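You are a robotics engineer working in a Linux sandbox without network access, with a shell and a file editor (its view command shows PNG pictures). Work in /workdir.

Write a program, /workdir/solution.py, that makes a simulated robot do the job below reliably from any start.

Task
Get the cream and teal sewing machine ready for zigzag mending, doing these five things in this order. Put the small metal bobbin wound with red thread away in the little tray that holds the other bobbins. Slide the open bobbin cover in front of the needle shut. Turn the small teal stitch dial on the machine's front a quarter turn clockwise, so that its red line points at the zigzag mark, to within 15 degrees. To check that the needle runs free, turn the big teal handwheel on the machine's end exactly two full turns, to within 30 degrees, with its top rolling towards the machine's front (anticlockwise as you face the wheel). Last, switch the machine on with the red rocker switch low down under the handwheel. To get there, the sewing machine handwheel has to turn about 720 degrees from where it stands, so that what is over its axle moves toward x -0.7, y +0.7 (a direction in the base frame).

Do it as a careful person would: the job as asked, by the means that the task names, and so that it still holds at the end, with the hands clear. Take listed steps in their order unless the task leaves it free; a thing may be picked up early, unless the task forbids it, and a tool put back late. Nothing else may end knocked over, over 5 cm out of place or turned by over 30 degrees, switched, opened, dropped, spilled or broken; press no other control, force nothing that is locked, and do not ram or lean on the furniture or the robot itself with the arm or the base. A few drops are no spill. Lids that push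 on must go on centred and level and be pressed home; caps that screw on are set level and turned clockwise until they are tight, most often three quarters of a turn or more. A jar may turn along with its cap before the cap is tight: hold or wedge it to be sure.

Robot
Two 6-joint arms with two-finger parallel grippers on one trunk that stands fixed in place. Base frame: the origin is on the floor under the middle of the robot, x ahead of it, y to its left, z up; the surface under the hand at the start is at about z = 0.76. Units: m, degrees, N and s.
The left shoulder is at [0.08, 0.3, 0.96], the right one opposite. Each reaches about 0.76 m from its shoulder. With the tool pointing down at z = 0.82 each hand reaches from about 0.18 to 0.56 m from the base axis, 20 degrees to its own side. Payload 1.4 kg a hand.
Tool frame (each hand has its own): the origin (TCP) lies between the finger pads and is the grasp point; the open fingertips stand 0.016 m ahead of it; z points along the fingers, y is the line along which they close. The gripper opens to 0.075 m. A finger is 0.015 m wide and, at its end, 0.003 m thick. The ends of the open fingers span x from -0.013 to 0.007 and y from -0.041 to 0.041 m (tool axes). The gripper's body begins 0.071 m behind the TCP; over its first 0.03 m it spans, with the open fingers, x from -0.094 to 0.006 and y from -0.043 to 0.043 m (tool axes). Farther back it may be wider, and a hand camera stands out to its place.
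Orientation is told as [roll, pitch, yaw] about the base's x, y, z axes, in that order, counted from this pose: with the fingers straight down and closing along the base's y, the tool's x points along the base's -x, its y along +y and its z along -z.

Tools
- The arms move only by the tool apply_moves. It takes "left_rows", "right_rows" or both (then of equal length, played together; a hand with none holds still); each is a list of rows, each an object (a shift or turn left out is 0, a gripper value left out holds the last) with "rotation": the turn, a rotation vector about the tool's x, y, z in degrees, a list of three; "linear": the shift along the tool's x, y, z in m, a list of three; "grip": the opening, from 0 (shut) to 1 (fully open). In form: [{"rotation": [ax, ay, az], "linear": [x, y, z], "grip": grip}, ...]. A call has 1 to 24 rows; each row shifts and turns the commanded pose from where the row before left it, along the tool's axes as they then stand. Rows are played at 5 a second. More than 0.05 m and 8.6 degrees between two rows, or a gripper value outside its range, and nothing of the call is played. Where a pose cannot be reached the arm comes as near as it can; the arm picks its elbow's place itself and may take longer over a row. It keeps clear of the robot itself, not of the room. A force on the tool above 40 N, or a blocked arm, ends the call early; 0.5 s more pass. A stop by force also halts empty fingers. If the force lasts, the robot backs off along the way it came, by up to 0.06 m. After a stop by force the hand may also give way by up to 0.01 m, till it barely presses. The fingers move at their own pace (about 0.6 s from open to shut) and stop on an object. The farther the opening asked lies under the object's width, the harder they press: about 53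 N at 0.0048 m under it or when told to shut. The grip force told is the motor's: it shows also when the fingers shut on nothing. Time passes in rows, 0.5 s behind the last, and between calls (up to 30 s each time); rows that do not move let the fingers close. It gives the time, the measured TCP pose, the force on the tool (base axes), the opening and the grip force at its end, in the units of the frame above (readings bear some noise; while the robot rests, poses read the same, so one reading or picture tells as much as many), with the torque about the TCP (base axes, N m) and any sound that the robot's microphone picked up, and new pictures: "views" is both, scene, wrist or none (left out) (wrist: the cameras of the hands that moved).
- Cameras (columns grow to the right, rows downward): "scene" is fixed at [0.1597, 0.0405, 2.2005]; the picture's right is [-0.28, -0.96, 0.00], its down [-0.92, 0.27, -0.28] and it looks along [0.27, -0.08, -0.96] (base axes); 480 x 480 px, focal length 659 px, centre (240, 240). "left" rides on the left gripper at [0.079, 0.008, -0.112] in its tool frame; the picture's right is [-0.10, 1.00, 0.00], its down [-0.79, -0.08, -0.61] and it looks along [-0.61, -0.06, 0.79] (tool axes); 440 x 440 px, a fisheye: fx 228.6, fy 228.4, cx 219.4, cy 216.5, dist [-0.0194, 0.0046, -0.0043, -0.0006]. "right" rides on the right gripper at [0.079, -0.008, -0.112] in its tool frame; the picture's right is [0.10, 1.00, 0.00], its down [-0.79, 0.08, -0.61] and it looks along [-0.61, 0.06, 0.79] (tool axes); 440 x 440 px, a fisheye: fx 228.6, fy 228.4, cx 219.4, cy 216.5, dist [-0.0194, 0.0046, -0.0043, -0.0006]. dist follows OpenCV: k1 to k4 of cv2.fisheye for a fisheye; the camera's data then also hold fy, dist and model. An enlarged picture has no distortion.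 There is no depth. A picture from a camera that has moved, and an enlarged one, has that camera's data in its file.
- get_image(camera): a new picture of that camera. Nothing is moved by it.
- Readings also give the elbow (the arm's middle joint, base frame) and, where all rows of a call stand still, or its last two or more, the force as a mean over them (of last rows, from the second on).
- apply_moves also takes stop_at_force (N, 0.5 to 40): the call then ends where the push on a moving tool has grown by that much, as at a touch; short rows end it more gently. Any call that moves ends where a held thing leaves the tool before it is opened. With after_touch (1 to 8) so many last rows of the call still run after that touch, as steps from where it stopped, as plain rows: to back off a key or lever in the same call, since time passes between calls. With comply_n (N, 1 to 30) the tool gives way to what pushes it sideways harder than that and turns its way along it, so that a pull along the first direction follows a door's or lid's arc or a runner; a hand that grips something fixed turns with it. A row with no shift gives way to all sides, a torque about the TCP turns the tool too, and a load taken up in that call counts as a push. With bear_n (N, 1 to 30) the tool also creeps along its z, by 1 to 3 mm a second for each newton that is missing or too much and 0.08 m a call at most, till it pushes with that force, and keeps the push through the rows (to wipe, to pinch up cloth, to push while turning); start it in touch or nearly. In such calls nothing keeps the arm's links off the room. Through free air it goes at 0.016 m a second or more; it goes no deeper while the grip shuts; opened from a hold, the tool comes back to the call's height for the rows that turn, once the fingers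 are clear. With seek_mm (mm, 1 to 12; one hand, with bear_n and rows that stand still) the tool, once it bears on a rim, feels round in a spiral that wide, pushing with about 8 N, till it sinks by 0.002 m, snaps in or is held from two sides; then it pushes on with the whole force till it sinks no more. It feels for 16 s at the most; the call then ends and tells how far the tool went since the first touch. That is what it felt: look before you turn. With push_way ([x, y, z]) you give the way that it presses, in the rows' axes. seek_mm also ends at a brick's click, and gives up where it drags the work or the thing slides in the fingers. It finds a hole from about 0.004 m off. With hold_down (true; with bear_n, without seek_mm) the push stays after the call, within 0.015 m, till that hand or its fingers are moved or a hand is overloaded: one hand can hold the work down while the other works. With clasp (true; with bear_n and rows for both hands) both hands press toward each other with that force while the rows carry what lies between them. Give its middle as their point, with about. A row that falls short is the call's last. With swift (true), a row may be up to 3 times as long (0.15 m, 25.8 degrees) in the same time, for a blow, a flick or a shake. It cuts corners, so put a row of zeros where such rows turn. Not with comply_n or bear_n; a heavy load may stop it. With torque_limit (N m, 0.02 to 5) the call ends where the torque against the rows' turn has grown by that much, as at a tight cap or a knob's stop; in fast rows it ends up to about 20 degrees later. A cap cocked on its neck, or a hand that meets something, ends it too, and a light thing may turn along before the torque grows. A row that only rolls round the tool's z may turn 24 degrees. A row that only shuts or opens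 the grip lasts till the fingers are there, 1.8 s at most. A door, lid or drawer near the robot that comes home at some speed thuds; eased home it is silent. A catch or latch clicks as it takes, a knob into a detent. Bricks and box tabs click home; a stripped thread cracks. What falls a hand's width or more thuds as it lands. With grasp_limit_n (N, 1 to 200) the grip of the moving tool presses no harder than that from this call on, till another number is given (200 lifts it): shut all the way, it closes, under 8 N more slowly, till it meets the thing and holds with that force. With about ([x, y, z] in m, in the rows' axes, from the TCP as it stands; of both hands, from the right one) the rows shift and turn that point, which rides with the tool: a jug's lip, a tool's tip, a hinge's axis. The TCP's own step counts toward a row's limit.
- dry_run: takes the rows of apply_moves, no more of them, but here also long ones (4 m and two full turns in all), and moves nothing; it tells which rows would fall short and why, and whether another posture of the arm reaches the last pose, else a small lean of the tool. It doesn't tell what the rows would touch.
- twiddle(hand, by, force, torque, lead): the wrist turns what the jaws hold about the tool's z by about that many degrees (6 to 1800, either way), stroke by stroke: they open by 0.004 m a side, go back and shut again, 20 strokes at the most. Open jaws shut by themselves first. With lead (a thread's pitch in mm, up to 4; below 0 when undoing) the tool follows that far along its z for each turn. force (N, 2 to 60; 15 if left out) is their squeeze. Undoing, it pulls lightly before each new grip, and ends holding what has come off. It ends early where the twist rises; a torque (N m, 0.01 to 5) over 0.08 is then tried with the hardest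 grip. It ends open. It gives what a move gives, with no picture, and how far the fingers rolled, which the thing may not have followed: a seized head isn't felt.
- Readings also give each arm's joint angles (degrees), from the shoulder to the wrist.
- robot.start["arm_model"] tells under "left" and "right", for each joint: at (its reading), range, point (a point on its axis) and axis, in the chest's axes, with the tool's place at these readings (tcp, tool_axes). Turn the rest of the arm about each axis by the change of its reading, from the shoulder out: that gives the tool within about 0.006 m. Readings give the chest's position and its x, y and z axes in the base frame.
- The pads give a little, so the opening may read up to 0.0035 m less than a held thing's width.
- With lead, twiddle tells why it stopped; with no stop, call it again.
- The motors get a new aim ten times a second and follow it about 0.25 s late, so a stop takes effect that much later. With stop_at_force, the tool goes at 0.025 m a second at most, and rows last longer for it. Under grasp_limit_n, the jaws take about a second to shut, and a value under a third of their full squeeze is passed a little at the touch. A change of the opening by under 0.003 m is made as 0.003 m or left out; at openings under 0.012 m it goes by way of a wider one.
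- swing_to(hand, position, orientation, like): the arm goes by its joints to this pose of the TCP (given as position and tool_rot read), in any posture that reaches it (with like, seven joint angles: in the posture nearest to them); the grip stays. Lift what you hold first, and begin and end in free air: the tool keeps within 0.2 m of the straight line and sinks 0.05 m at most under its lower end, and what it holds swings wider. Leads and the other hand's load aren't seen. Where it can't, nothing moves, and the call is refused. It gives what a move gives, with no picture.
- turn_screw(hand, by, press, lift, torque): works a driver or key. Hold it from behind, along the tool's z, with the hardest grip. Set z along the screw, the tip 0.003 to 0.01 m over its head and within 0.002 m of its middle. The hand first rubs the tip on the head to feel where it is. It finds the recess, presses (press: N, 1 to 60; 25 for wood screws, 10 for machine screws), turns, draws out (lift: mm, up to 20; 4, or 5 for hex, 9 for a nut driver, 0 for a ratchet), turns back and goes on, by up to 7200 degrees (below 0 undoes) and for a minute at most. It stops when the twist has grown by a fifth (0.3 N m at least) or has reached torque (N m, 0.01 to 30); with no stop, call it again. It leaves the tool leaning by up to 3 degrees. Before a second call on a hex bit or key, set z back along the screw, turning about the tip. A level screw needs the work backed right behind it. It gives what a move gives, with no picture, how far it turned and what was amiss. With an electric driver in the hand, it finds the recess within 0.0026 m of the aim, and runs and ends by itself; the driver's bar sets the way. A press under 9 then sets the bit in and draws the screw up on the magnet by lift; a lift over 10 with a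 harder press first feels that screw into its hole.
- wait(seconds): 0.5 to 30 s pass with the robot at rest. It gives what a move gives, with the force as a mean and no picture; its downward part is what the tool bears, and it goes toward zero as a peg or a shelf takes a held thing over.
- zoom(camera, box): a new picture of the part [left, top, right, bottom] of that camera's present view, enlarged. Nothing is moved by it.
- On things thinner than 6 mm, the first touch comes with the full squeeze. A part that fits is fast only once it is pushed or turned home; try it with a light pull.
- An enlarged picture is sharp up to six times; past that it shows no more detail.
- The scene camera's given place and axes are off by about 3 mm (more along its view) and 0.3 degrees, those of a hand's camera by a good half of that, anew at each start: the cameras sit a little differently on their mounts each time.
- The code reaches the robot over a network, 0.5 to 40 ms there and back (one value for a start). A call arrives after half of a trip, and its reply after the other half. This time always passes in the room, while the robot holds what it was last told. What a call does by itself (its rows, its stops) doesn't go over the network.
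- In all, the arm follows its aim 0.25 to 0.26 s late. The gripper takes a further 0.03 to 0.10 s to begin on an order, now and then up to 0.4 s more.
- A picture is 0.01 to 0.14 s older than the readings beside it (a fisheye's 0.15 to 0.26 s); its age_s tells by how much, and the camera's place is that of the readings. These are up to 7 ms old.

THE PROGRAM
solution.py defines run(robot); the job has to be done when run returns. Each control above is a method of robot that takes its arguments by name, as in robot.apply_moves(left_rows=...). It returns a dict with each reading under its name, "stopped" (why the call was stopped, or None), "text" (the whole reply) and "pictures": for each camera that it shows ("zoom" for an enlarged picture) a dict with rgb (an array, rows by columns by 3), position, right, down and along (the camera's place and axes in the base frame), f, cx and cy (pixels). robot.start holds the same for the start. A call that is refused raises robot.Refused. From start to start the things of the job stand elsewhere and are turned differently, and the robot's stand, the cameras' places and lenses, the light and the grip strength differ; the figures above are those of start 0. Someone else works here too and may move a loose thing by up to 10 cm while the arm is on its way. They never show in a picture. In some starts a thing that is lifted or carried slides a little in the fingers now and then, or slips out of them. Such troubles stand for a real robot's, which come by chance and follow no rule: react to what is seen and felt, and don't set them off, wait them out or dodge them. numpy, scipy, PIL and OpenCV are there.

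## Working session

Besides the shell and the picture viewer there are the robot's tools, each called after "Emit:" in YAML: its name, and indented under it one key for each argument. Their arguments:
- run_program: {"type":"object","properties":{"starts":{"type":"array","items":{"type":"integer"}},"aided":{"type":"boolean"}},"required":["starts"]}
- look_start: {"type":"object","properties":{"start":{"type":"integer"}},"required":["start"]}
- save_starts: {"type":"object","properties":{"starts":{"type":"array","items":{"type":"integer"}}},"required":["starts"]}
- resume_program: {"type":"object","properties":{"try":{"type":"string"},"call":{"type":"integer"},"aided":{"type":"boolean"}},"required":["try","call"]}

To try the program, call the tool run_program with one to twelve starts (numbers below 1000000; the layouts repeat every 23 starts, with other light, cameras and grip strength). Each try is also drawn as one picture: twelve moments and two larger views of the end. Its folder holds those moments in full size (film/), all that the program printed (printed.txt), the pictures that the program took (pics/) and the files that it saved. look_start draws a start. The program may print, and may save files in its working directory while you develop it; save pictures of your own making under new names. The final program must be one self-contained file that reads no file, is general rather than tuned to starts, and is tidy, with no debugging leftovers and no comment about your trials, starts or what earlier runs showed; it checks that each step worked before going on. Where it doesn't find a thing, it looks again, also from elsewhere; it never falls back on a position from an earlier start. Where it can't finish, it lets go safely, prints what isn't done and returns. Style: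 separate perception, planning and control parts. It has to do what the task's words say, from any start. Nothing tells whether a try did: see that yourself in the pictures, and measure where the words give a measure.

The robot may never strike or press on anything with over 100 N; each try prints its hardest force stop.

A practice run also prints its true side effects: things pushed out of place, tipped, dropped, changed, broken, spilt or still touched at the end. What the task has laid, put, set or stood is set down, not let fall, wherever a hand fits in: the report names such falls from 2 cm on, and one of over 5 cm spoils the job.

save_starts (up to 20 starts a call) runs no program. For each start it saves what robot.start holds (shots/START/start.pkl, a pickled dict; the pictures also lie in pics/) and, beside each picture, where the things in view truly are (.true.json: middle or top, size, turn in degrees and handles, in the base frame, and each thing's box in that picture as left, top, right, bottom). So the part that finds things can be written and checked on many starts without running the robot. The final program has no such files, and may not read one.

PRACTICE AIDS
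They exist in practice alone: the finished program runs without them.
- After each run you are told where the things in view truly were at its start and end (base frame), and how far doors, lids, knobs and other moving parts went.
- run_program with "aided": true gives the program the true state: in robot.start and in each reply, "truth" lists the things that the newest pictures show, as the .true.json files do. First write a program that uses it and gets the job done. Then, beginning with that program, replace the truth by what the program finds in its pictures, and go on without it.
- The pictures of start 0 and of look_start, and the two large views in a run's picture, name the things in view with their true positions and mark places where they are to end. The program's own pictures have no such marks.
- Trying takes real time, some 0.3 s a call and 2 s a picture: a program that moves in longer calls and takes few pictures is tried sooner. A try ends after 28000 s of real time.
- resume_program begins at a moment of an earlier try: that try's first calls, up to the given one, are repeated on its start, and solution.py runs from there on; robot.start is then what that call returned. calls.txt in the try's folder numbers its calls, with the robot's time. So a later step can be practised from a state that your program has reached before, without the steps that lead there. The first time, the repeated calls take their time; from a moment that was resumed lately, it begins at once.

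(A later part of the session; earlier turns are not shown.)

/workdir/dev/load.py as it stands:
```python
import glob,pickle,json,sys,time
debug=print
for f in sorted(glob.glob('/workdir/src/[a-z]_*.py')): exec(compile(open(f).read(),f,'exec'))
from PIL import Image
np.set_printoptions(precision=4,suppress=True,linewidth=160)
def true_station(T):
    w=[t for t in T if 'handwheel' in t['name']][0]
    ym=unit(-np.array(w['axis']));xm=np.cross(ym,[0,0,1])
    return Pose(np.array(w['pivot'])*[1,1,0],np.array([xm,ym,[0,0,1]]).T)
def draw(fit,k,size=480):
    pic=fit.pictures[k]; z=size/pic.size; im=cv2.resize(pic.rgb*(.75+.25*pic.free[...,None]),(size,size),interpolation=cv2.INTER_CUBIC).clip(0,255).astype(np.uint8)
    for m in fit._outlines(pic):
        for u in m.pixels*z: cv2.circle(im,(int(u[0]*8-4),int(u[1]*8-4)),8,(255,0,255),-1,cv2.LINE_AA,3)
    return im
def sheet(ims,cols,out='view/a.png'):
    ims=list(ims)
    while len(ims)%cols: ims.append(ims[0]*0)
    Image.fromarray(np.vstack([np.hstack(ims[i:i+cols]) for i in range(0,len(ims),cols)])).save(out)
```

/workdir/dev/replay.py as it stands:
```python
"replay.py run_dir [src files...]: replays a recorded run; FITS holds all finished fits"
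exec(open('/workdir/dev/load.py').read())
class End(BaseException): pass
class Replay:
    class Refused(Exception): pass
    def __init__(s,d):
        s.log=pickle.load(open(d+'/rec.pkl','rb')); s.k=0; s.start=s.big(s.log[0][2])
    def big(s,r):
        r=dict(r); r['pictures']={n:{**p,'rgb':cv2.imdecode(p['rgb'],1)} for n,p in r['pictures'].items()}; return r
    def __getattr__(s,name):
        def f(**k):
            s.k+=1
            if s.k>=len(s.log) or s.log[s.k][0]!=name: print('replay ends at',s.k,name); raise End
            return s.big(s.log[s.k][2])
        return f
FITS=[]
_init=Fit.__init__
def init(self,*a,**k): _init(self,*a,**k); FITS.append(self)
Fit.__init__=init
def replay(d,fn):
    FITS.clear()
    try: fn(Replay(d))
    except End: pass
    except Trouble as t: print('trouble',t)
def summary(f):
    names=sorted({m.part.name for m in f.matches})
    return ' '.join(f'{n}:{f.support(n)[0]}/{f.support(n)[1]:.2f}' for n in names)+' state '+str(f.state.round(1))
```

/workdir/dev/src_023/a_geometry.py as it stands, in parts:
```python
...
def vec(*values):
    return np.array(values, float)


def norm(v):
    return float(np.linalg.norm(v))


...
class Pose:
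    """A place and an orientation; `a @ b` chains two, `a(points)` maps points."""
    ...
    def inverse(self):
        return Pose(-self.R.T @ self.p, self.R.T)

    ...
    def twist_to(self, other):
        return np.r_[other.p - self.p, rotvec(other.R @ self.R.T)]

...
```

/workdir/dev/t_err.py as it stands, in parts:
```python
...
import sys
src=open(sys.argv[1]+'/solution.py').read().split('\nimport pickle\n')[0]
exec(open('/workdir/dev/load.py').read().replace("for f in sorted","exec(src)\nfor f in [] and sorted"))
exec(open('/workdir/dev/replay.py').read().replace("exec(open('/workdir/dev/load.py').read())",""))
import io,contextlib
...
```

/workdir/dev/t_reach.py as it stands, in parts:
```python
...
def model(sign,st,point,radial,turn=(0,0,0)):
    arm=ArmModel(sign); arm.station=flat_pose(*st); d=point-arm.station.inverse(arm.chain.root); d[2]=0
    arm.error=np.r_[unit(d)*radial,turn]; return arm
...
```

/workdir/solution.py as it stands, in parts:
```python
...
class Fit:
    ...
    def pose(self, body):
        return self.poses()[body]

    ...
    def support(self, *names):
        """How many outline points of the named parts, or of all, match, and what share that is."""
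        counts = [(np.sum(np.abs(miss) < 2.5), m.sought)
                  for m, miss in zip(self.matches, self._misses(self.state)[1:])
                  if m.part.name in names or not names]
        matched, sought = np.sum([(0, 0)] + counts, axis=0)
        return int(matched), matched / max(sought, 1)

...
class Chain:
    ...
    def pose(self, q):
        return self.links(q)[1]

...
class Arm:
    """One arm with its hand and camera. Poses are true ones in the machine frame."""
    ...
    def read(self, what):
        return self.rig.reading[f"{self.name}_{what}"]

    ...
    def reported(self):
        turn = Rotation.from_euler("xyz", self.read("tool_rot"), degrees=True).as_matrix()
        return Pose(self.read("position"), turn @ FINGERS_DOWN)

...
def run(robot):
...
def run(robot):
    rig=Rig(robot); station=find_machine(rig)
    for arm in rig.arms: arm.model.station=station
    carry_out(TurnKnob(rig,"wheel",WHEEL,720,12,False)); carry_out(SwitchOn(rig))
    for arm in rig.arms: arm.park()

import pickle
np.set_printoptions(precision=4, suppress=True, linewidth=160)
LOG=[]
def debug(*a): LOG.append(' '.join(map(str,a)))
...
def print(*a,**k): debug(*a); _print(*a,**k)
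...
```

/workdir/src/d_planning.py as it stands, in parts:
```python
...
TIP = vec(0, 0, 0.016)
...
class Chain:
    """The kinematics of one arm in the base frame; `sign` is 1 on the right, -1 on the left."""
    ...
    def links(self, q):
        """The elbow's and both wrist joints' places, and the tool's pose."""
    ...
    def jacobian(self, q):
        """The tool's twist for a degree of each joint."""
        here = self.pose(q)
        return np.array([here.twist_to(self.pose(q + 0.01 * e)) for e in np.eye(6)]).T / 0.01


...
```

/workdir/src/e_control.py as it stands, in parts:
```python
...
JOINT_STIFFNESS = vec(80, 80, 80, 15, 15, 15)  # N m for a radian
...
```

```bash
cd /workdir && grep -v -E "  (R|N|S|C) " runs/035_start35/log.txt | cut -c1-170 | head -150; echo ------; grep -v -E "  (R|S|C|V) " runs/035_start32/log.txt | cut -c1-170 | tail -70
```

```text
   2 right 0.012 70 -105 -70
   8   V ['wheel'] True (143, np.float64(0.910828025477707)) 1.0 [ 1.6  0.5 -1.5  0.1  1.3 -0.3]
   8 count 0.0 0.0 15.3
   8 right 0.012 70 -115 -65
  14   V ['wheel'] True (82, np.float64(0.780952380952381)) 1.0 [-1.  -0.3 -0.7 -0.4 -0.2 -0. ]
  22   V ['wheel'] True (75, np.float64(0.7978723404255319)) 0.33 [-0.6  0.3 -0.7 -0.   0.2  0.3]
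  34   V ['wheel'] True (73, np.float64(0.7849462365591398)) 0.23 [-0.8  0.7 -0.3  0.1 -0.1  0.2]
  42 STOP 42 stopped in row 7 (right hand): the force on the tool passed its limit at 40 N (the readings are from after the stop); the commanded pose is now the measured 
  42 RAISED stopped in row 7 (right hand): run>carry_out>do>turn>take_hold>slide_in>play
  42 Trying to wheel: stopped in row 7 (right hand): the force on the tool passed its limit at 40 N (the readings are from after the stop); the commanded pose is now the 
  43 right 0.012 70 -105 -70
  49   V ['wheel'] True (144, np.float64(0.8470588235294118)) 1.0 [ 1.4  0.2  1.   0.4  0.1 -0. ]
  49 count 0.7 0.0 79.5
  49 right 0.012 70 -115 -65
  55   V ['wheel'] True (72, np.float64(0.7058823529411765)) 1.0 [-1.  -0.5 -0.7 -0.4 -0.2 -0.2]
  59   V ['wheel'] True (77, np.float64(0.7938144329896907)) 0.35 [-0.7  0.1 -0.3 -0.2  0.2  0. ]
  72 STOP 72 stopped in row 2 (right hand): the force on the tool passed its limit at 40 N (the readings are from after the stop); the commanded pose is now the measured 
  72 RAISED stopped in row 2 (right hand): carry_out>do>turn>take_hold>settle>ease>play
  72 Trying to wheel: stopped in row 2 (right hand): the force on the tool passed its limit at 40 N (the readings are from after the stop); the commanded pose is now the 
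  74 right 0.005 70 -110 -70
  80   V ['wheel'] True (174, np.float64(0.9206349206349206)) 1.0 [1.3 0.4 0.9 0.5 0.1 0.1]
  80 count -6.3 0.0 131.8
  80 right 0.012 60 -110 -70
  86   V ['wheel'] False (69, np.float64(0.575)) 1.0 [-0.9 -0.3 -0.7 -0.4 -0.1 -0.1]
  86 RAISED lost sight of the wheel run>run>carry_out>do>turn>take_hold>line_up
  86 Trying to wheel: lost sight of the wheel.
  88 right 0.012 60 -110 -70
  93   V ['wheel'] True (198, np.float64(0.9519230769230769)) 0.3 [ 0.1  0.1 -0.  -0.1  0.  -0.1]
  93 count -6.9 0.0 161.6
  93 right 0.012 60 -110 -70
  99   V ['wheel'] False (65, np.float64(0.5555555555555556)) 1.0 [-0.9 -0.3 -0.6 -0.3 -0.1 -0.1]
  99 RAISED lost sight of the wheel run>run>carry_out>do>turn>take_hold>line_up
  99 Trying to wheel: lost sight of the wheel.
 101 right 0.012 -30 70 110
 106   V ['wheel'] True (192, np.float64(0.9230769230769231)) 0.21 [-0.1  0.1 -0.   0.1 -0.  -0.1]
 106 count -6.7 0.0 191.8
 106 right 0.005 70 -115 -65
 112   V ['wheel'] True (80, np.float64(0.6956521739130435)) 1.0 [-1.2 -0.5 -0.7 -0.3 -0.2 -0.2]
 116   V ['wheel'] True (70, np.float64(0.7692307692307693)) 0.35 [-0.1  0.2 -0.1 -0.2  0.2  0.2]
 125  hold 0.0717 [0.2 0.3 1.3] [1.2 0.3 0.2]
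 134   V ['wheel'] True (68, np.float64(0.7083333333333334)) 0.21 [-0.2 -0.3 -0.1  0.2 -0.3 -0.1]
 146  hold 0.0714 [-1.1  0.4  0.4] [0.5 0.  1.8]
 156   V ['wheel'] True (72, np.float64(0.7346938775510204)) 0.22 [-0.3 -0.1 -0.   0.1 -0.1  0.1]
 167  hold 0.0711 [-1.4 -0.3  0.7] [ 0.1 -0.1  0.3]
 177   V ['wheel'] True (70, np.float64(0.7216494845360825)) 0.21 [-0.1  0.1  0.1 -0.2 -0.  -0.1]
 187  hold 0.0714 [-0.7 -0.3  0.2] [1.  0.4 1.6]
 197   V ['wheel'] True (71, np.float64(0.7473684210526316)) 0.2 [ 0.  -0.  -0.1  0.1 -0.   0.1]
 208  hold 0.0714 [ 0.2 -0.7  0.7] [0.6 0.2 1. ]
 219   V ['wheel'] True (173, np.float64(0.9351351351351351)) 1.0 [1.3 0.4 0.8 0.4 0.2 0.1]
 219 count 244.9 240.0 371.5
 219 right 0.012 60 -110 -70
 225   V ['wheel'] False (67, np.float64(0.5491803278688525)) 1.0 [-0.9 -0.2 -0.7 -0.3 -0.1 -0.1]
 225 RAISED lost sight of the wheel run>run>carry_out>do>turn>take_hold>line_up
 225 Trying to wheel: lost sight of the wheel.
 227 right 0.012 60 -110 -70
 232   V ['wheel'] True (193, np.float64(0.9368932038834952)) 0.31 [ 0.3  0.3 -0.1 -0.  -0.  -0.2]
 232 count 245.0 0.0 401.3
 232 right 0.005 70 -115 -65
 238   V ['wheel'] True (71, np.float64(0.6826923076923077)) 1.0 [-1.3 -0.6 -0.8 -0.3 -0.2 -0.3]
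 245   V ['wheel'] True (85, np.float64(0.7727272727272727)) 0.37 [ 0.   0.4 -0.4 -0.4  0.4  0.7]
 256  hold 0.0717 [-0.8  0.9  0.5] [-0.1 -0.2 -0.8]
 265   V ['wheel'] True (57, np.float64(0.6951219512195121)) 0.23 [ 0.8 -0.8  0.2  0.7 -0.   0.2]
 277  hold 0.0717 [0.1 0.2 1.9] [ 0.1  0.1 -1.7]
 286   V ['wheel'] True (62, np.float64(0.6813186813186813)) 0.24 [-0.5  0.5  0.4 -0.4 -0.6 -0.2]
 296  hold 0.0711 [-0.5  1.  -0.1] [ 0.3 -0.1  1.4]
 305   V ['wheel'] True (67, np.float64(0.7444444444444445)) 0.23 [-0.6 -0.3 -0.2  0.3 -0.3  0.1]
 315  hold 0.0711 [-0.1 -0.3  2. ] [ 0.3 -0.2  0. ]
 324   V ['wheel'] True (65, np.float64(0.7065217391304348)) 0.23 [-0.3  0.1 -0.6 -0.2  0.3 -0.1]
 337  hold 0.0714 [-0.6 -0.2  0.3] [1.4 0.  1.2]
 348   V ['wheel'] True (172, np.float64(0.9297297297297298)) 1.0 [1.3 0.5 1.  0.4 0.2 0.1]
 348 count 498.4 240.0 584.8
 348 right 0.012 60 -110 -70
 354   V ['wheel'] False (55, np.float64(0.5238095238095238)) 1.0 [-0.6  0.  -0.6 -0.6 -0.   0. ]
 354 RAISED lost sight of the wheel run>run>carry_out>do>turn>take_hold>line_up
 354 Trying to wheel: lost sight of the wheel.
 356 right 0.012 -30 70 110
 361   V ['wheel'] True (191, np.float64(0.9182692307692307)) 0.3 [ 0.2  0.4  0.1 -0.1 -0.1 -0. ]
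 361 count 498.7 0.0 614.4
 361 right 0.012 -30 70 110
 365   V ['wheel'] True (146, np.float64(0.8848484848484849)) 0.55 [-1.2 -0.6 -1.  -0.5  0.  -0.3]
 380  hold 0.0711 [-0.6 -2.   3.3] [ 0.1 -0.1  2.4]
 389   V ['wheel'] True (140, np.float64(0.8974358974358975)) 0.27 [-0.9 -0.4 -0.6  0.1  0.1 -0.2]
 394   V ['wheel'] True (146, np.float64(0.9299363057324841)) 0.29 [-1.5 -0.2  0.1 -0.  -0.1  0.2]
 395 STOP 395 stopped in row 2 (right hand): the force on the tool passed its limit at 40 N (the readings are from after the stop); the commanded pose is now the measured
 395 RAISED stopped in row 2 (right hand): turn>take_hold>line_up>glide>trace>follow>play
 395 Trying to wheel: stopped in row 2 (right hand): the force on the tool passed its limit at 40 N (the readings are from after the stop); the commanded pose is now the 
 396 right 0.005 60 -105 -75
 400   V ['wheel'] True (150, np.float64(0.872093023255814)) 0.63 [2.  1.1 0.8 0.4 0.  0.2]
 400 count 530.0 37.6 663.0
 400 right 0.012 -30 70 110
 404   V ['wheel'] True (158, np.float64(0.9080459770114943)) 0.49 [-0.7 -1.  -1.  -0.6  0.  -0.2]
 409   V ['wheel'] True (144, np.float64(0.9113924050632911)) 0.26 [-0.7 -0.3  0.5  0.  -0.1 -0.1]
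 424  hold 0.0711 [-0.1 -0.5  5.7] [ 0.6  0.8 -1.7]
 433   V ['wheel'] True (150, np.float64(0.8928571428571429)) 0.21 [ 0.2  0.3 -0.7 -0.   0.  -0. ]
 439   V ['wheel'] True (148, np.float64(0.9192546583850931)) 0.22 [-0.2 -0.   0.9  0.1 -0.   0.1]
 452  hold 0.0717 [-0.2 -1.3  1.2] [1.  0.1 1.5]
 461   V ['wheel'] True (150, np.float64(0.8928571428571429)) 0.22 [ 0.  -0.1 -1.  -0.1  0.1  0.1]
 469   V ['wheel'] True (152, np.float64(0.9325153374233128)) 0.22 [-0.1 -0.   0.4  0.1  0.1 -0.2]
 484  hold 0.0711 [-0.8 -0.6  5.4] [-0.4  0.  -2. ]
 493   V ['wheel'] True (147, np.float64(0.8802395209580839)) 0.22 [ 0.2 -0.1 -0.5 -0.1 -0.1  0.2]
 500   V ['wheel'] True (144, np.float64(0.9056603773584906)) 0.22 [-0.4  0.2  0.9  0.2  0.  -0.4]
 515  hold 0.0717 [-1.  -2.2  5.7] [-0.3  0.4 -0.9]
 524   V ['wheel'] True (149, np.float64(0.9141104294478528)) 0.22 [ 0.1 -0.2 -1.  -0.1 -0.1  0.4]
 531   V ['wheel'] True (141, np.float64(0.8703703703703703)) 0.23 [ 0.   0.2  1.   0.   0.1 -0.6]
 544   V ['wheel'] True (151, np.float64(0.893491124260355)) 0.21 [-0.1  1.3 -0.8 -0.1  0.   0.8]
 552   V ['wheel'] True (149, np.float64(0.9254658385093167)) 0.23 [ 0.3  0.3 -0.   0.1 -0.   0.2]
 559   V ['wheel'] True (146, np.float64(0.9182389937106918)) 0.22 [-0.4 -0.2  0.8  0.2 -0.  -0.2]
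 570  hold 0.0717 [-0.8  0.1  0.9] [ 0.9 -0.1  1.8]
 579   V ['wheel'] True (172, np.float64(0.9197860962566845)) 0.54 [1.4 0.4 0.7 0.5 0.  0.1]
 579 count 674.4 161.5 878.4
 579 right 0.012 -30 70 110
 583   V ['wheel'] True (158, np.float64(0.8729281767955801)) 0.58 [-1.  -0.9 -0.9 -0.6  0.  -0.2]
 591   V ['wheel'] True (144, np.float64(0.9473684210526315)) 0.29 [-1.1  0.  -0.   0.1 -0.  -0.1]
 603 STOP 603 stopped in row 7 (right hand): the force on the tool passed its limit at 40 N (the readings are from after the stop); the commanded pose is now the measured
 603 RAISED stopped in row 7 (right hand): run>carry_out>do>turn>take_hold>slide_in>play
 603 Trying to wheel: stopped in row 7 (right hand): the force on the tool passed its limit at 40 N (the readings are from after the stop); the commanded pose is now the 
 605  poke 0.0 [-15. 115.  49.] [  90.2 -349.9  -12.1]
 610   V ['switch'] True (197, np.float64(0.7433962264150943)) 1.0 [-0.2 -0.   0.5 -0.2  0.   0.2]
 614   V ['switch'] True (172, np.float64(0.6346863468634686)) 0.23 [-0.3  1.  -0.2  0.1 -0.   0.2]
 619   V ['switch'] True (166, np.float64(0.6311787072243346)) 0.24 [-0.1 -1.   0.  -0.2  0.1 -0.1]
 637 STOP 637 stopped in row 5 (right hand): the arm was blocked (hand on something outside); the commanded pose is now the measured one
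 637 RAISED stopped in row 5 (right hand): run>carry_out>do>poke>push>press>play
 637 Trying to switch the machine on: stopped in row 5 (right hand): the arm was blocked (hand on something outside); the commanded pose is now the measured one.
 643   V ['dial'] True (214, np.float64(0.7867647058823529)) 1.0 [ 0.1 -0.2  0.1 -0.6 -0.3  0.1]
 643 display [0.0005 0.0018 0.0042] 1.0
 643  poke 0.0 [-15. 115.  49.] [  90.2 -349.9  -12.1]
 648   V ['switch'] True (175, np.float64(0.6294964028776978)) 1.0 [-0.1  0.6 -0.1  0.6  0.3 -0. ]
 653   V ['switch'] True (166, np.float64(0.6459143968871596)) 0.25 [-0.2 -0.1 -0.5  0.1  0.1  0.1]
 663   V ['switch'] True (169, np.float64(0.6475095785440613)) 0.25 [-0.4 -0.4 -0.  -0.2  0.1  0. ]
 684 HEARD 684 click
 692   V ['dial'] False (205, np.float64(0.7677902621722846)) 1.0 [ 0.2 -0.5  0.2 -0.6 -0.4 -0. ]
 696   V ['dial'] True (173, np.float64(0.7456896551724138)) 0.9 [ 0.5 -0.4 -0.3 -0.4 -0.2 -0. ]
 696 display [0.3413 0.4312 0.4831] 1.0
 696 done switch the machine on 1037.0
------
   8 right 0.012 70 -110 -70
  24  hold 0.0716 [-0.5 -0.3  0.4] [0.5 0.4 1.2]
  42  hold 0.0711 [-0.5 -0.9  1. ] [ 0.7 -0.   0.6]
  61  hold 0.0717 [ 1.2 -0.9 -0.1] [ 0.2 -0.3  1.6]
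  80  hold 0.0711 [-0.8  0.1  1.1] [0.7 0.1 0.2]
 100  hold 0.0716 [-0.3 -0.4 -0.1] [0.5 0.1 1.3]
 119  hold 0.0716 [1.  0.1 1.4] [ 0.2 -0.2  0. ]
 130 count 255.1 240.0 206.2
 130 right 0.012 70 -110 -70
 147  hold 0.0712 [-1.6  1.   0.3] [0.6 0.1 1.9]
 167  hold 0.0716 [0.5 0.2 0.3] [0.8 0.8 1. ]
 186  hold 0.0717 [-0.9  0.4  0.9] [0.2 0.1 0.8]
 205  hold 0.0711 [-0.3 -1.3  1.2] [0.3 0.1 0.3]
 223  hold 0.0712 [-0.2  0.4  0.5] [ 0.7 -0.  -0.4]
 245  hold 0.0716 [ 0.9 -0.5  0.1] [ 0.  -0.1  1.4]
 256 count 502.7 240.0 402.8
 256 right 0.012 70 -110 -70
 272  hold 0.0716 [ 0.5 -0.4 -0.3] [0.4 0.  1.4]
 290  hold 0.0716 [-1.4 -0.9 -0.5] [0.7 0.1 0.4]
 308  hold 0.0712 [0.9 0.  1.4] [-0.2 -0.  -2.1]
 326  hold 0.0711 [-1.3 -0.   0.7] [ 0.7  0.  -0.7]
 344  hold 0.0711 [ 0.3 -0.8 -1.2] [ 1.  -0.4  0.6]
 355 count 695.1 184.7 553.0
 355 right 0.012 70 -110 -70
 379  hold 0.0712 [ 0.6 -0.4 -1.1] [0.1 0.6 1.9]
 389 count 724.1 24.9 609.9
 389 done wheel 609.9
 389  poke 0.0 [-15. 115.  49.] [  90.2 -349.9  -12.1]
 414   N 0.0 [ 0.5 -0.6  0.4] -0.6 34.5
 415   N 0.2 [-0.4  1.8 -1.7] 1.6 33.5
 416   N 0.1 [-1.3  2.8 -5.8] 2.7 33.9
 417   N 0.6 [-1.4  4.2 -5.6] 3.7 33.8
 418   N 1.2 [-1.8  4.7 -5. ] 3.8 33.4
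 419   N 2.4 [-1.7  5.6 -3.1] 3.9 32.7
 420   N 3.7 [-1.6  6.9 -2.9] 4.3 31.2
 421   N 5.0 [-2.6  7.9 -6.3] 4.4 32.4
 422   N 6.7 [-2.7  9.4 -6. ] 4.6 31.6
 423   N 8.7 [ -7.8  12.  -17.7] 5.9 32.3
 424   N 9.9 [ -7.4  12.8 -13. ] 5.8 31.1
 425 STOP 425 stopped in row 6 (right hand): the arm was blocked (hand on something outside); the commanded pose is now the measured one
 425 RAISED stopped in row 6 (right hand): run>carry_out>do>poke>push>press>play
 425 Trying to switch the machine on: stopped in row 6 (right hand): the arm was blocked (hand on something outside); the commanded pose is now the measured one.
 431 display [0.     0.0003 0.0021] 1.0
 431  poke 0.0 [-15. 115.  49.] [  90.2 -349.9  -12.1]
 460   N 0.0 [ -3.5  -0.6 -15.5] -0.6 34.3
 461   N 0.3 [ -6.    3.  -14.1] 2.7 34.7
 462   N 0.0 [-3.   1.8 -4.5] 1.8 33.7
 463   N 1.2 [-4.1  3.  -6.7] 2.1 34.7
 464   N 2.2 [-4.3  4.1 -6.5] 2.5 34.1
 465   N 3.3 [-4.9  4.9 -8.2] 2.5 34.4
 466   N 4.8 [ -7.    6.6 -12.2] 3.3 34.5
 467   N 5.9 [ -7.4   7.4 -12.3] 3.3 34.8
 468   N 8.0 [ -8.7   9.3 -13.2] 3.7 34.8
 469   N 10.2 [-10.6  11.7 -16.4] 4.5 34.4
 470 STOP 470 stopped in row 5 (right hand): the arm was blocked (hand on something outside); the commanded pose is now the measured one
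 470 RAISED stopped in row 5 (right hand): run>carry_out>do>poke>push>press>play
 470 Trying to switch the machine on: stopped in row 5 (right hand): the arm was blocked (hand on something outside); the commanded pose is now the measured one.
 476 display [0.     0.     0.0008] 1.0
 476  poke 0.0 [-20. 116.  32.] [  90.2 -348.9  -11.7]
 497   N 0.0 [ 0.5 -1.2 -0.1] -1.2 43.4
 498   N 0.0 [ 0.3 -0.4  0. ] -0.4 43.5
 499   N 0.7 [ 0.6  0.4 -0.6] -0.1 43.2
 500   N 1.8 [ 0.8  1.3 -0.8] -0.0 43.2
 501   N 3.0 [ 0.3  2.6 -1. ] 0.3 43.1
 502   N 4.2 [-0.1  3.3 -1.1] 0.1 43.2
 503   N 5.8 [-1.7  4.4 -4.4] 0.0 43.4
 504 HEARD 504 click
 504   N 7.8 [-3.   8.4 -4.1] 2.4 43.7
 516 display [0.3694 0.4592 0.5117] 1.0
 516 done switch the machine on 793.9
```

```bash
cd /workdir && timeout 500 python dev/t_err.py runs/035_start35 0:2000 0.77 -0.05 0
```

```text
8 right q [  1.  69.  47. -27.  16. -90.] err [ 15.6   3.8 -15.4] [ 0.2  4.6 -1. ] radial 15.7 dist 717
14 right q [ 9. 58. 49.  2. 78. 93.] err [  5.6   1.1 -22.1] [-1.   4.  -1.1] radial 4.4 dist 737
22 right q [ 9. 62. 39.  8. 77. 94.] err [  3.7   2.1 -24.2] [-1.1  4.2 -0.7] radial 2.6 dist 745
34 right q [ 9. 64. 36.  9. 78. 94.] err [  1.8   3.8 -24.8] [-1.1  4.1 -0.5] radial 1.4 dist 747
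49 right q [  0.  69.  44. -35.  15. -84.] err [ 16.2   5.6 -14.8] [ 0.5  4.5 -0.5] radial 15.7 dist 716
55 right q [ 9. 56. 50.  1. 78. 92.] err [  6.    0.7 -22.3] [-0.8  3.9 -1.1] radial 4.1 dist 736
59 right q [ 9. 62. 38.  8. 77. 93.] err [  3.4   1.1 -23.2] [-1.1  4.2 -1. ] radial 1.9 dist 745
80 right q [  1.  67.  48. -34.  14. -86.] err [ 16.5   5.1 -14.5] [ 0.5  4.5 -0.5] radial 16.1 dist 711
93 right q [  0.  64.  55. -31.  14. -93.] err [ 16.9   5.4 -14.6] [ 0.3  4.5 -0.6] radial 16.8 dist 701
106 right q [  0.  64.  55. -32.  14. -92.] err [ 16.6   5.6 -14.7] [ 0.4  4.5 -0.7] radial 16.7 dist 701
112 right q [ 9. 55. 53. -0. 78. 92.] err [  4.9   0.2 -22.1] [-0.7  3.8 -1.3] radial 3.2 dist 729
116 right q [ 9. 60. 41.  7. 77. 93.] err [  4.5   1.  -22.6] [-1.   4.1 -1. ] radial 2.9 dist 742
134 right q [ 9. 60. 42.  6. 77. 93.] err [  4.1   0.4 -22.8] [-0.8  3.9 -1.1] radial 2.4 dist 742
156 right q [ 9. 60. 41.  7. 77. 93.] err [  3.5   0.1 -22.8] [-0.7  3.8 -1. ] radial 1.6 dist 741
177 right q [ 9. 61. 40.  8. 77. 93.] err [  3.2   0.4 -22.5] [-0.9  3.8 -1.1] radial 1.4 dist 741
197 right q [ 9. 61. 40.  8. 77. 93.] err [  3.2   0.3 -22.6] [-0.8  3.8 -1. ] radial 1.4 dist 741
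219 right q [  0.  68.  47. -32.  14. -87.] err [ 15.9   4.2 -14.3] [ 0.5  4.5 -0.5] radial 15.5 dist 711
232 right q [  0.  64.  55. -33.  14. -91.] err [ 16.7   5.2 -14.6] [ 0.5  4.5 -0.7] radial 16.7 dist 701
238 right q [ 9. 55. 53.  0. 78. 92.] err [  4.   -0.4 -22.3] [-0.4  3.9 -1.8] radial 2.4 dist 728
245 right q [ 9. 61. 40.  8. 77. 93.] err [  4.    1.  -23.8] [-1.   4.5 -1. ] radial 2.5 dist 742
265 right q [ 9. 61. 42.  6. 77. 94.] err [  5.9  -0.8 -23.4] [-0.5  4.5 -0.8] radial 3.7 dist 744
286 right q [ 9. 59. 44.  4. 78. 93.] err [  4.7   0.4 -22.4] [-0.8  4.  -0.9] radial 3.0 dist 741
305 right q [ 9. 60. 42.  6. 77. 94.] err [  3.5  -0.3 -22.9] [-0.6  3.7 -0.9] radial 1.7 dist 740
324 right q [ 9. 61. 40.  8. 77. 93.] err [  2.8   0.1 -24.2] [-0.8  3.9 -1. ] radial 1.2 dist 740
348 right q [  0.  69.  46. -32.  14. -86.] err [ 15.6   4.7 -14.5] [ 0.5  4.6 -0.6] radial 15.3 dist 712
361 right q [  0.  64.  54. -32.  14. -92.] err [ 16.3   5.7 -14.2] [ 0.4  4.5 -0.6] radial 16.4 dist 702
365 right q [  6.  63.  43.  -4.  35. -88.] err [  9.8   2.2 -19.8] [-0.5  4.6 -1.1] radial 8.8 dist 739
389 right q [  6.  67.  37.  -1.  34. -87.] err [  7.3   1.  -21.4] [-0.4  4.6 -1.3] radial 6.5 dist 742
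394 right q [  6.  70.  30.   2.  34. -88.] err [  2.8   0.6 -21.2] [-0.4  4.6 -1.1] radial 1.7 dist 743
400 right q [  0.  68.  44. -33.  14. -88.] err [ 15.3   7.4 -16.1] [ 0.5  4.6 -0.5] radial 15.2 dist 715
404 right q [  6.  62.  46. -10.  35. -89.] err [ 11.9   2.2 -21. ] [-0.4  4.6 -0.9] radial 10.4 dist 741
409 right q [  6.  65.  41.  -7.  35. -87.] err [ 10.1   1.4 -19.8] [-0.4  4.5 -1. ] radial 9.0 dist 745
433 right q [  6.  64.  41.  -7.  35. -88.] err [ 10.4   2.1 -21.3] [-0.4  4.5 -1. ] radial 9.0 dist 746
439 right q [  6.  66.  41.  -7.  35. -87.] err [ 10.    2.1 -19.4] [-0.4  4.5 -1. ] radial 9.2 dist 745
461 right q [  6.  65.  40.  -7.  35. -87.] err [ 10.    2.  -21.5] [-0.4  4.6 -0.9] radial 8.6 dist 747
469 right q [  6.  66.  41.  -7.  35. -87.] err [  9.7   1.9 -20.7] [-0.4  4.6 -1. ] radial 8.9 dist 745
493 right q [  6.  65.  40.  -8.  35. -87.] err [ 10.1   1.6 -21.8] [-0.5  4.5 -0.9] radial 8.5 dist 746
500 right q [  6.  66.  40.  -7.  35. -88.] err [  9.2   2.  -19.8] [-0.3  4.6 -1.2] radial 8.4 dist 747
524 right q [  6.  66.  38.  -6.  34. -88.] err [  9.4   1.5 -22. ] [-0.4  4.5 -0.9] radial 7.7 dist 747
531 right q [  6.  66.  40.  -7.  35. -87.] err [  9.4   1.9 -19.7] [-0.4  4.6 -1.4] radial 8.5 dist 747
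544 right q [  6.  65.  40.  -7.  35. -88.] err [  9.2   4.7 -21.4] [-0.5  4.6 -0.8] radial 8.6 dist 746
552 right q [  6.  65.  40.  -9.  35. -87.] err [ 10.    5.3 -21.5] [-0.4  4.6 -0.7] radial 9.3 dist 747
559 right q [  6.  66.  41.  -7.  35. -88.] err [  9.    5.  -19.7] [-0.3  4.6 -0.8] radial 8.9 dist 746
579 right q [  0.  66.  51. -34.  14. -87.] err [ 16.4   7.3 -16.1] [ 0.6  4.6 -0.6] radial 16.5 dist 708
583 right q [  6.  62.  44.  -4.  35. -88.] err [ 10.6   1.9 -21.2] [-0.5  4.6 -1.1] radial 9.3 dist 737
591 right q [  6.  66.  37.  -2.  35. -87.] err [  7.5   2.  -21.3] [-0.5  4.6 -1.2] radial 6.6 dist 742
610 right q [ 7. 69. 46. -6. 53. 14.] err [  5.4   1.8 -16.6] [-1.1  4.7 -0.6] radial 7.4 dist 722
614 right q [ 7. 71. 46. -8. 53. 15.] err [  4.7   4.2 -17.2] [-1.   4.6 -0.4] radial 7.9 dist 724
619 right q [  8.  75.  46. -11.  55.  16.] err [  4.4   1.7 -17.2] [-1.2  4.7 -0.5] radial 7.7 dist 732
643 right q [ 37.  44.  87. -29. 123.   9.] err [  5.3  -0.7 -16.4] [-3.2  3.6 -0.4] radial 4.9 dist 655
648 right q [ 7. 74. 43. -9. 52. 19.] err [  4.2   5.5 -17.3] [-1.   4.7 -0.4] radial 7.9 dist 729
653 right q [ 6. 72. 45. -7. 53. 15.] err [  3.7   5.3 -18.6] [-1.   4.8 -0.3] radial 7.6 dist 726
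663 right q [  8.  77.  43. -10.  56.  16.] err [  2.7   4.4 -18.6] [-1.2  4.8 -0.3] radial 7.3 dist 735
696 right q [ 25.  41.  99. -41.  99.  47.] err [  6.9   1.  -21.4] [-2.4  4.3 -0.4] radial 8.1 dist 654
station [ 0.7708 -0.0489  0.    ] -0.07108571250693152
```

```bash
cd /workdir && ls -d runs/*/rec.pkl | tr '\n' ' '; nproc; cat dev/load.py dev/replay.py; ls runs/035_start35
```

```text
runs/010_start21/rec.pkl runs/010_start9/rec.pkl runs/011_start21/rec.pkl runs/011_start9/rec.pkl runs/012_start21/rec.pkl runs/013_start1/rec.pkl runs/013_start2/rec.pkl runs/013_start4/rec.pkl runs/014_start1/rec.pkl runs/015_start1/rec.pkl runs/015_start3/rec.pkl runs/016_start25/rec.pkl runs/016_start26/rec.pkl runs/016_start32/rec.pkl runs/017_start23/rec.pkl runs/017_start28/rec.pkl runs/017_start30/rec.pkl runs/017_start31/rec.pkl runs/017_start35/rec.pkl runs/017_start43/rec.pkl runs/018_start46/rec.pkl runs/018_start50/rec.pkl runs/018_start51/rec.pkl runs/018_start55/rec.pkl runs/018_start57/rec.pkl runs/018_start66/rec.pkl runs/019_start53/rec.pkl runs/019_start58/rec.pkl runs/019_start69/rec.pkl runs/019_start72/rec.pkl runs/019_start84/rec.pkl runs/020_start1/rec.pkl runs/020_start57/rec.pkl runs/020_start58/rec.pkl runs/020_start72/rec.pkl runs/021_start46/rec.pkl runs/021_start72/rec.pkl runs/021_start84/rec.pkl runs/022_start51/rec.pkl runs/022_start72/rec.pkl runs/022_start84/rec.pkl runs/024_start171/rec.pkl runs/024_start220/rec.pkl runs/024_start685/rec.pkl runs/026_start2322/rec.pkl runs/026_start870/rec.pkl runs/027_start870/rec.pkl runs/028_start2322/rec.pkl runs/029_start2322/rec.pkl runs/029_start31/rec.pkl runs/029_start685/rec.pkl runs/029_start870/rec.pkl runs/031_start19/rec.pkl runs/031_start51/rec.pkl runs/031_start57/rec.pkl runs/031_start870/rec.pkl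 runs/032_start19/rec.pkl runs/032_start26/rec.pkl runs/032_start42/rec.pkl runs/032_start870/rec.pkl runs/033_start32/rec.pkl runs/033_start685/rec.pkl runs/035_start32/rec.pkl runs/035_start35/rec.pkl 2
import glob,pickle,json,sys,time
debug=print
for f in sorted(glob.glob('/workdir/src/[a-z]_*.py')): exec(compile(open(f).read(),f,'exec'))
from PIL import Image
np.set_printoptions(precision=4,suppress=True,linewidth=160)
def true_station(T):
    w=[t for t in T if 'handwheel' in t['name']][0]
    ym=unit(-np.array(w['axis']));xm=np.cross(ym,[0,0,1])
    return Pose(np.array(w['pivot'])*[1,1,0],np.array([xm,ym,[0,0,1]]).T)
def draw(fit,k,size=480):
    pic=fit.pictures[k]; z=size/pic.size; im=cv2.resize(pic.rgb*(.75+.25*pic.free[...,None]),(size,size),interpolation=cv2.INTER_CUBIC).clip(0,255).astype(np.uint8)
    for m in fit._outlines(pic):
        for u in m.pixels*z: cv2.circle(im,(int(u[0]*8-4),int(u[1]*8-4)),8,(255,0,255),-1,cv2.LINE_AA,3)
    return im
def sheet(ims,cols,out='view/a.png'):
    ims=list(ims)
    while len(ims)%cols: ims.append(ims[0]*0)
    Image.fromarray(np.vstack([np.hstack(ims[i:i+cols]) for i in range(0,len(ims),cols)])).save(out)
"replay.py run_dir [src files...]: replays a recorded run; FITS holds all finished fits"
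exec(open('/workdir/dev/load.py').read())
class End(BaseException): pass
class Replay:
    class Refused(Exception): pass
    def __init__(s,d):
        s.log=pickle.load(open(d+'/rec.pkl','rb')); s.k=0; s.start=s.big(s.log[0][2])
    def big(s,r):
        r=dict(r); r['pictures']={n:{**p,'rgb':cv2.imdecode(p['rgb'],1)} for n,p in r['pictures'].items()}; return r
    def __getattr__(s,name):
        def f(**k):
            s.k+=1
            if s.k>=len(s.log) or s.log[s.k][0]!=name: print('replay ends at',s.k,name); raise End
            return s.big(s.log[s.k][2])
        return f
FITS=[]
_init=Fit.__init__
def init(self,*a,**k): _init(self,*a,**k); FITS.append(self)
Fit.__init__=init
def replay(d,fn):
    FITS.clear()
    try: fn(Replay(d))
    except End: pass
    except Trouble as t: print('trouble',t)
def summary(f):
    names=sorted({m.part.name for m in f.matches})
    return ' '.join(f'{n}:{f.support(n)[0]}/{f.support(n)[1]:.2f}' for n in names)+' state '+str(f.state.round(1))
calls.txt
film
film.png
log.txt
pics
printed.txt
rec.pkl
sights.pkl
solution.py
```

```bash
cd /workdir && cat > dev/t_sights.py <<'E'
"t_sights.py run_dir : dump all sightings"
import sys
src=open(sys.argv[1]+'/solution.py').read().split('\nimport pickle\n')[0]
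exec(open('/workdir/dev/load.py').read().replace("for f in sorted","exec(src)\nfor f in [] and sorted"))
exec(open('/workdir/dev/replay.py').read().replace("exec(open('/workdir/dev/load.py').read())",""))
import io,contextlib
R=Replay(sys.argv[1]); rows=[]
_l=Arm.learn
def learn(self,fit):
    _l(self,fit)
    S=fit.spread[:6]; st=self.model.station
    rows.append(dict(k=R.k,name=self.name,q=self.joints,rp=self.reported.p,rR=self.reported.R,p=self.pose.p,R=self.pose.R,sp=st.p,sR=st.R,cov=S@fit.covariance@S.T,n=fit.support()[0],lead=self.aim-self.joints))
Arm.learn=learn
with contextlib.redirect_stdout(io.StringIO()):
    try: run(R)
    except End: pass
print(sys.argv[1],len(rows),R.k,len(R.log))
pickle.dump(rows,open(sys.argv[1]+'/sights2.pkl','wb'))
E
time (for r in 019_start53 019_start58 019_start69 019_start72 019_start84 024_start171 024_start220 024_start685 026_start870 026_start2322 035_start35 020_start1; do echo runs/$r; done | OMP_NUM_THREADS=1 timeout 570 xargs -P2 -n1 python dev/t_sights.py)
```

```text
runs/019_start53 37 477 478
runs/019_start58 60 783 784
runs/019_start69 32 456 457
runs/019_start72 35 486 487
runs/024_start171 22 326 327
runs/019_start84 38 464 465
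runs/024_start220 22 324 325
runs/024_start685 35 543 544
runs/026_start870 37 379 380
runs/026_start2322 39 510 511
runs/020_start1 16 193 194
runs/035_start35 54 698 699
real	1m50.047s
user	3m19.185s
sys	0m1.742s
```

```bash
cd /workdir && cat > dev/t_cal.py <<'E'
exec(open('/workdir/dev/load.py').read())
np.set_printoptions(precision=1,suppress=True,linewidth=200)
MASS=[(0,0.5,0.6),(1,0.5,0.5)]
def gravity(ch,q):
    "torque pattern"
    def pe(q):
        (e,o,w),t=ch.links(q)
        return 9.81*(0.7*e[2]+0.7*o[2]+0.5*w[2]+0.7*t(vec(-0.02,0,-0.1))[2])
    return -np.degrees([(pe(q+0.01*e)-pe(q))/0.01 for e in np.eye(6)])
def feats(ch,r,mode):
    st=Pose(r['sp'],r['sR']); J=ch.jacobian(r['q']); J=np.vstack([st.R.T@J[:3],st.R.T@J[3:]])
    cols=[J*2.0]
    read=st.inverse@Pose(r['rp'],r['rR'])
    if 'g' in mode:
        g=gravity(ch,r['q']); cols.append((J@np.degrees(g/JOINT_STIFFNESS))[:,None]*0.15)
    if 's' in mode:
        cols.append(np.array([[0.003,0,0,0,0,0],[0,0.003,0,0,0,0],[0,0,0.002,0,0,0]]).T)
        cols.append(np.r_[np.cross(Z,read.p-(0,0.2,0))*np.radians(0.4),0,0,0.4][:,None])
    if 'm' in mode:
        cols.append(np.vstack([read.R*0.001,np.zeros((3,3))]))
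    return np.hstack(cols),read.twist_to(Pose(r['p'],r['R'])),read
tot={}
for f in sorted(glob.glob('runs/*/sights2.pkl')):
    rows=pickle.load(open(f,'rb'))
    for name,sign in (('left',-1),('right',1)):
        ch=Chain(sign); rs=[r for r in rows if r['name']==name]
        if len(rs)<2: continue
        out=f[5:20]+' '+name
        for mode in ('const','','s','g','gs'):
            errs=[];x=None
            for i,r in enumerate(rs):
                A,y,read=feats(ch,r,mode)
                if x is None: x=np.zeros(A.shape[1]); P=np.eye(len(x)); res=np.zeros(6)
                pred=A@x+res; d=y-pred; tip=d[:3]+np.cross(np.radians(d[3:]),read.R@TIP)
                if i and np.abs(r['q']-rs[i-1]['q']).max()>15: errs.append((norm(tip)*1e3,norm(d[3:])))
                if mode!='const':
                    N=np.diag(np.r_[[0.002]*3,[0.5]*3]**2)+r['cov']
                    K=P@A.T@np.linalg.inv(A@P@A.T+N); x=x+K@(y-A@x); P=P-K@A@P
                res=y-A@x
            errs=np.array(errs).reshape(-1,2); tot.setdefault(mode,[]).append(errs)
            if len(errs): out+=f' | {mode}: {errs[:,0].mean():.1f} {errs[:,0].max():.1f}'
            if mode=='gs': out+=f' n{len(errs)} {x[:6]*2} g{x[6]*0.15:.2f}'
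        print(out)
for m,e in tot.items():
    e=np.vstack(e); print(m,len(e),e.mean(0),np.percentile(e,90,axis=0),e.max(0))
E
python dev/t_cal.py
```

```text
019_start53/sig left | const: 8.0 13.5 | : 6.6 8.4 | s: 4.0 6.8 | g: 6.7 9.2 | gs: 4.1 7.4 n8 [-0.2  1.5 -2.1  4.3 -0.9 -2.2] g0.08
019_start53/sig right | const: 6.5 12.9 | : 8.6 15.2 | s: 4.9 11.8 | g: 8.6 15.2 | gs: 4.9 11.8 n12 [ 0.2  0.8 -1.2  3.7  2.4 -0.9] g0.02
019_start58/sig left | const: 10.1 19.0 | : 6.3 11.1 | s: 4.1 6.2 | g: 6.5 10.1 | gs: 4.3 6.2 n10 [-0.6 -0.4  0.3  3.4 -1.6 -0.4] g0.09
019_start58/sig right | const: 11.7 16.6 | : 9.1 14.3 | s: 5.1 11.3 | g: 9.2 14.2 | gs: 5.2 11.3 n12 [ 0.5  1.3 -1.6  5.1  2.1  0.3] g0.00
019_start69/sig left | const: 5.0 11.3 | : 7.5 14.2 | s: 3.5 7.5 | g: 7.6 14.1 | gs: 3.6 7.5 n11 [ 0.8 -1.8  1.3 -4.3  1.6 -1.6] g0.04
019_start69/sig right | const: 3.3 6.5 | : 3.2 7.9 | s: 2.5 8.0 | g: 3.3 8.0 | gs: 2.6 8.0 n10 [-0.8 -0.4  0.2  0.3 -2.7 -0.3] g-0.03
019_start72/sig left | const: 9.6 16.2 | : 9.9 19.5 | s: 6.5 18.8 | g: 9.9 19.2 | gs: 6.6 18.5 n10 [-1.5  0.   0.4  2.4 -1.9  6. ] g0.01
019_start72/sig right | const: 3.7 5.7 | : 2.1 5.8 | s: 2.0 6.3 | g: 2.0 5.8 | gs: 2.0 6.3 n10 [ 0.4 -0.4  1.1 -1.1  0.7  0.9] g-0.06
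019_start84/sig left | const: 5.5 7.4 | : 5.3 11.0 | s: 2.9 5.2 | g: 5.3 11.2 | gs: 2.9 5.3 n11 [-0.5  0.4 -0.6  3.2  0.2 -0.1] g0.02
019_start84/sig right | const: 8.7 10.8 | : 5.1 8.0 | s: 3.0 6.4 | g: 5.2 8.0 | gs: 3.0 6.3 n10 [ 0.4 -1.1  1.9 -4.4  0.3 -0.3] g-0.03
020_start1/sigh left | const: 4.0 6.6 | : 3.6 5.1 | s: 2.8 4.5 | g: 3.7 5.1 | gs: 2.8 4.5 n12 [ 1.1 -0.4  0.1 -0.2  2.8 -1.3] g0.03
024_start171/si right | const: 4.6 6.8 | : 3.9 5.3 | s: 3.9 5.4 | g: 3.9 5.3 | gs: 3.9 5.4 n10 [ 0.2 -1.2  1.  -0.7  0.3 -2.5] g0.06
024_start220/si right | const: 5.5 7.9 | : 9.2 14.4 | s: 4.2 9.6 | g: 8.8 13.0 | gs: 3.7 9.9 n12 [-0.  -1.9  0.1 -2.   0.3 -2.2] g0.14
024_start685/si right | const: 6.3 9.5 | : 5.3 10.1 | s: 4.6 8.5 | g: 5.3 10.2 | gs: 4.6 8.5 n12 [-0.1 -0.3 -0.1  0.2 -0.1 -1.4] g0.03
026_start2322/s left | const: 6.4 15.7 | : 4.2 8.2 | s: 3.0 6.3 | g: 4.3 8.1 | gs: 3.0 6.6 n11 [ 0.6 -1.8  1.2 -3.   2.2  2.9] g0.10
026_start2322/s right | const: 8.3 12.6 | : 6.3 9.5 | s: 4.6 8.2 | g: 6.6 9.5 | gs: 4.9 8.2 n12 [-0.2 -0.2 -0.6  4.6 -0.5  3.1] g0.05
026_start870/si left | const: 6.5 10.4 | : 4.4 13.8 | s: 3.8 9.9 | g: 4.4 14.0 | gs: 3.8 10.0 n20 [ 0.6 -0.3  0.8 -3.2 -0.2 -0.4] g-0.05
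035_start35/sig right | const: 11.4 17.8 | : 7.5 14.4 | s: 4.9 8.7 | g: 7.6 15.0 | gs: 5.0 8.6 n17 [ 0.7  0.9 -2.6  5.2  2.2  0.4] g0.04
const 210 [7.1 1.4] [12.1  2.7] [19.   5.8]
 210 [6.  0.9] [11.   1.7] [19.5  4.6]
s 210 [4.  0.9] [6.1 1.5] [18.8  4.6]
g 210 [6.1 0.9] [10.7  1.7] [19.2  4.6]
gs 210 [4.  0.9] [6.1 1.5] [18.5  4.6]
```

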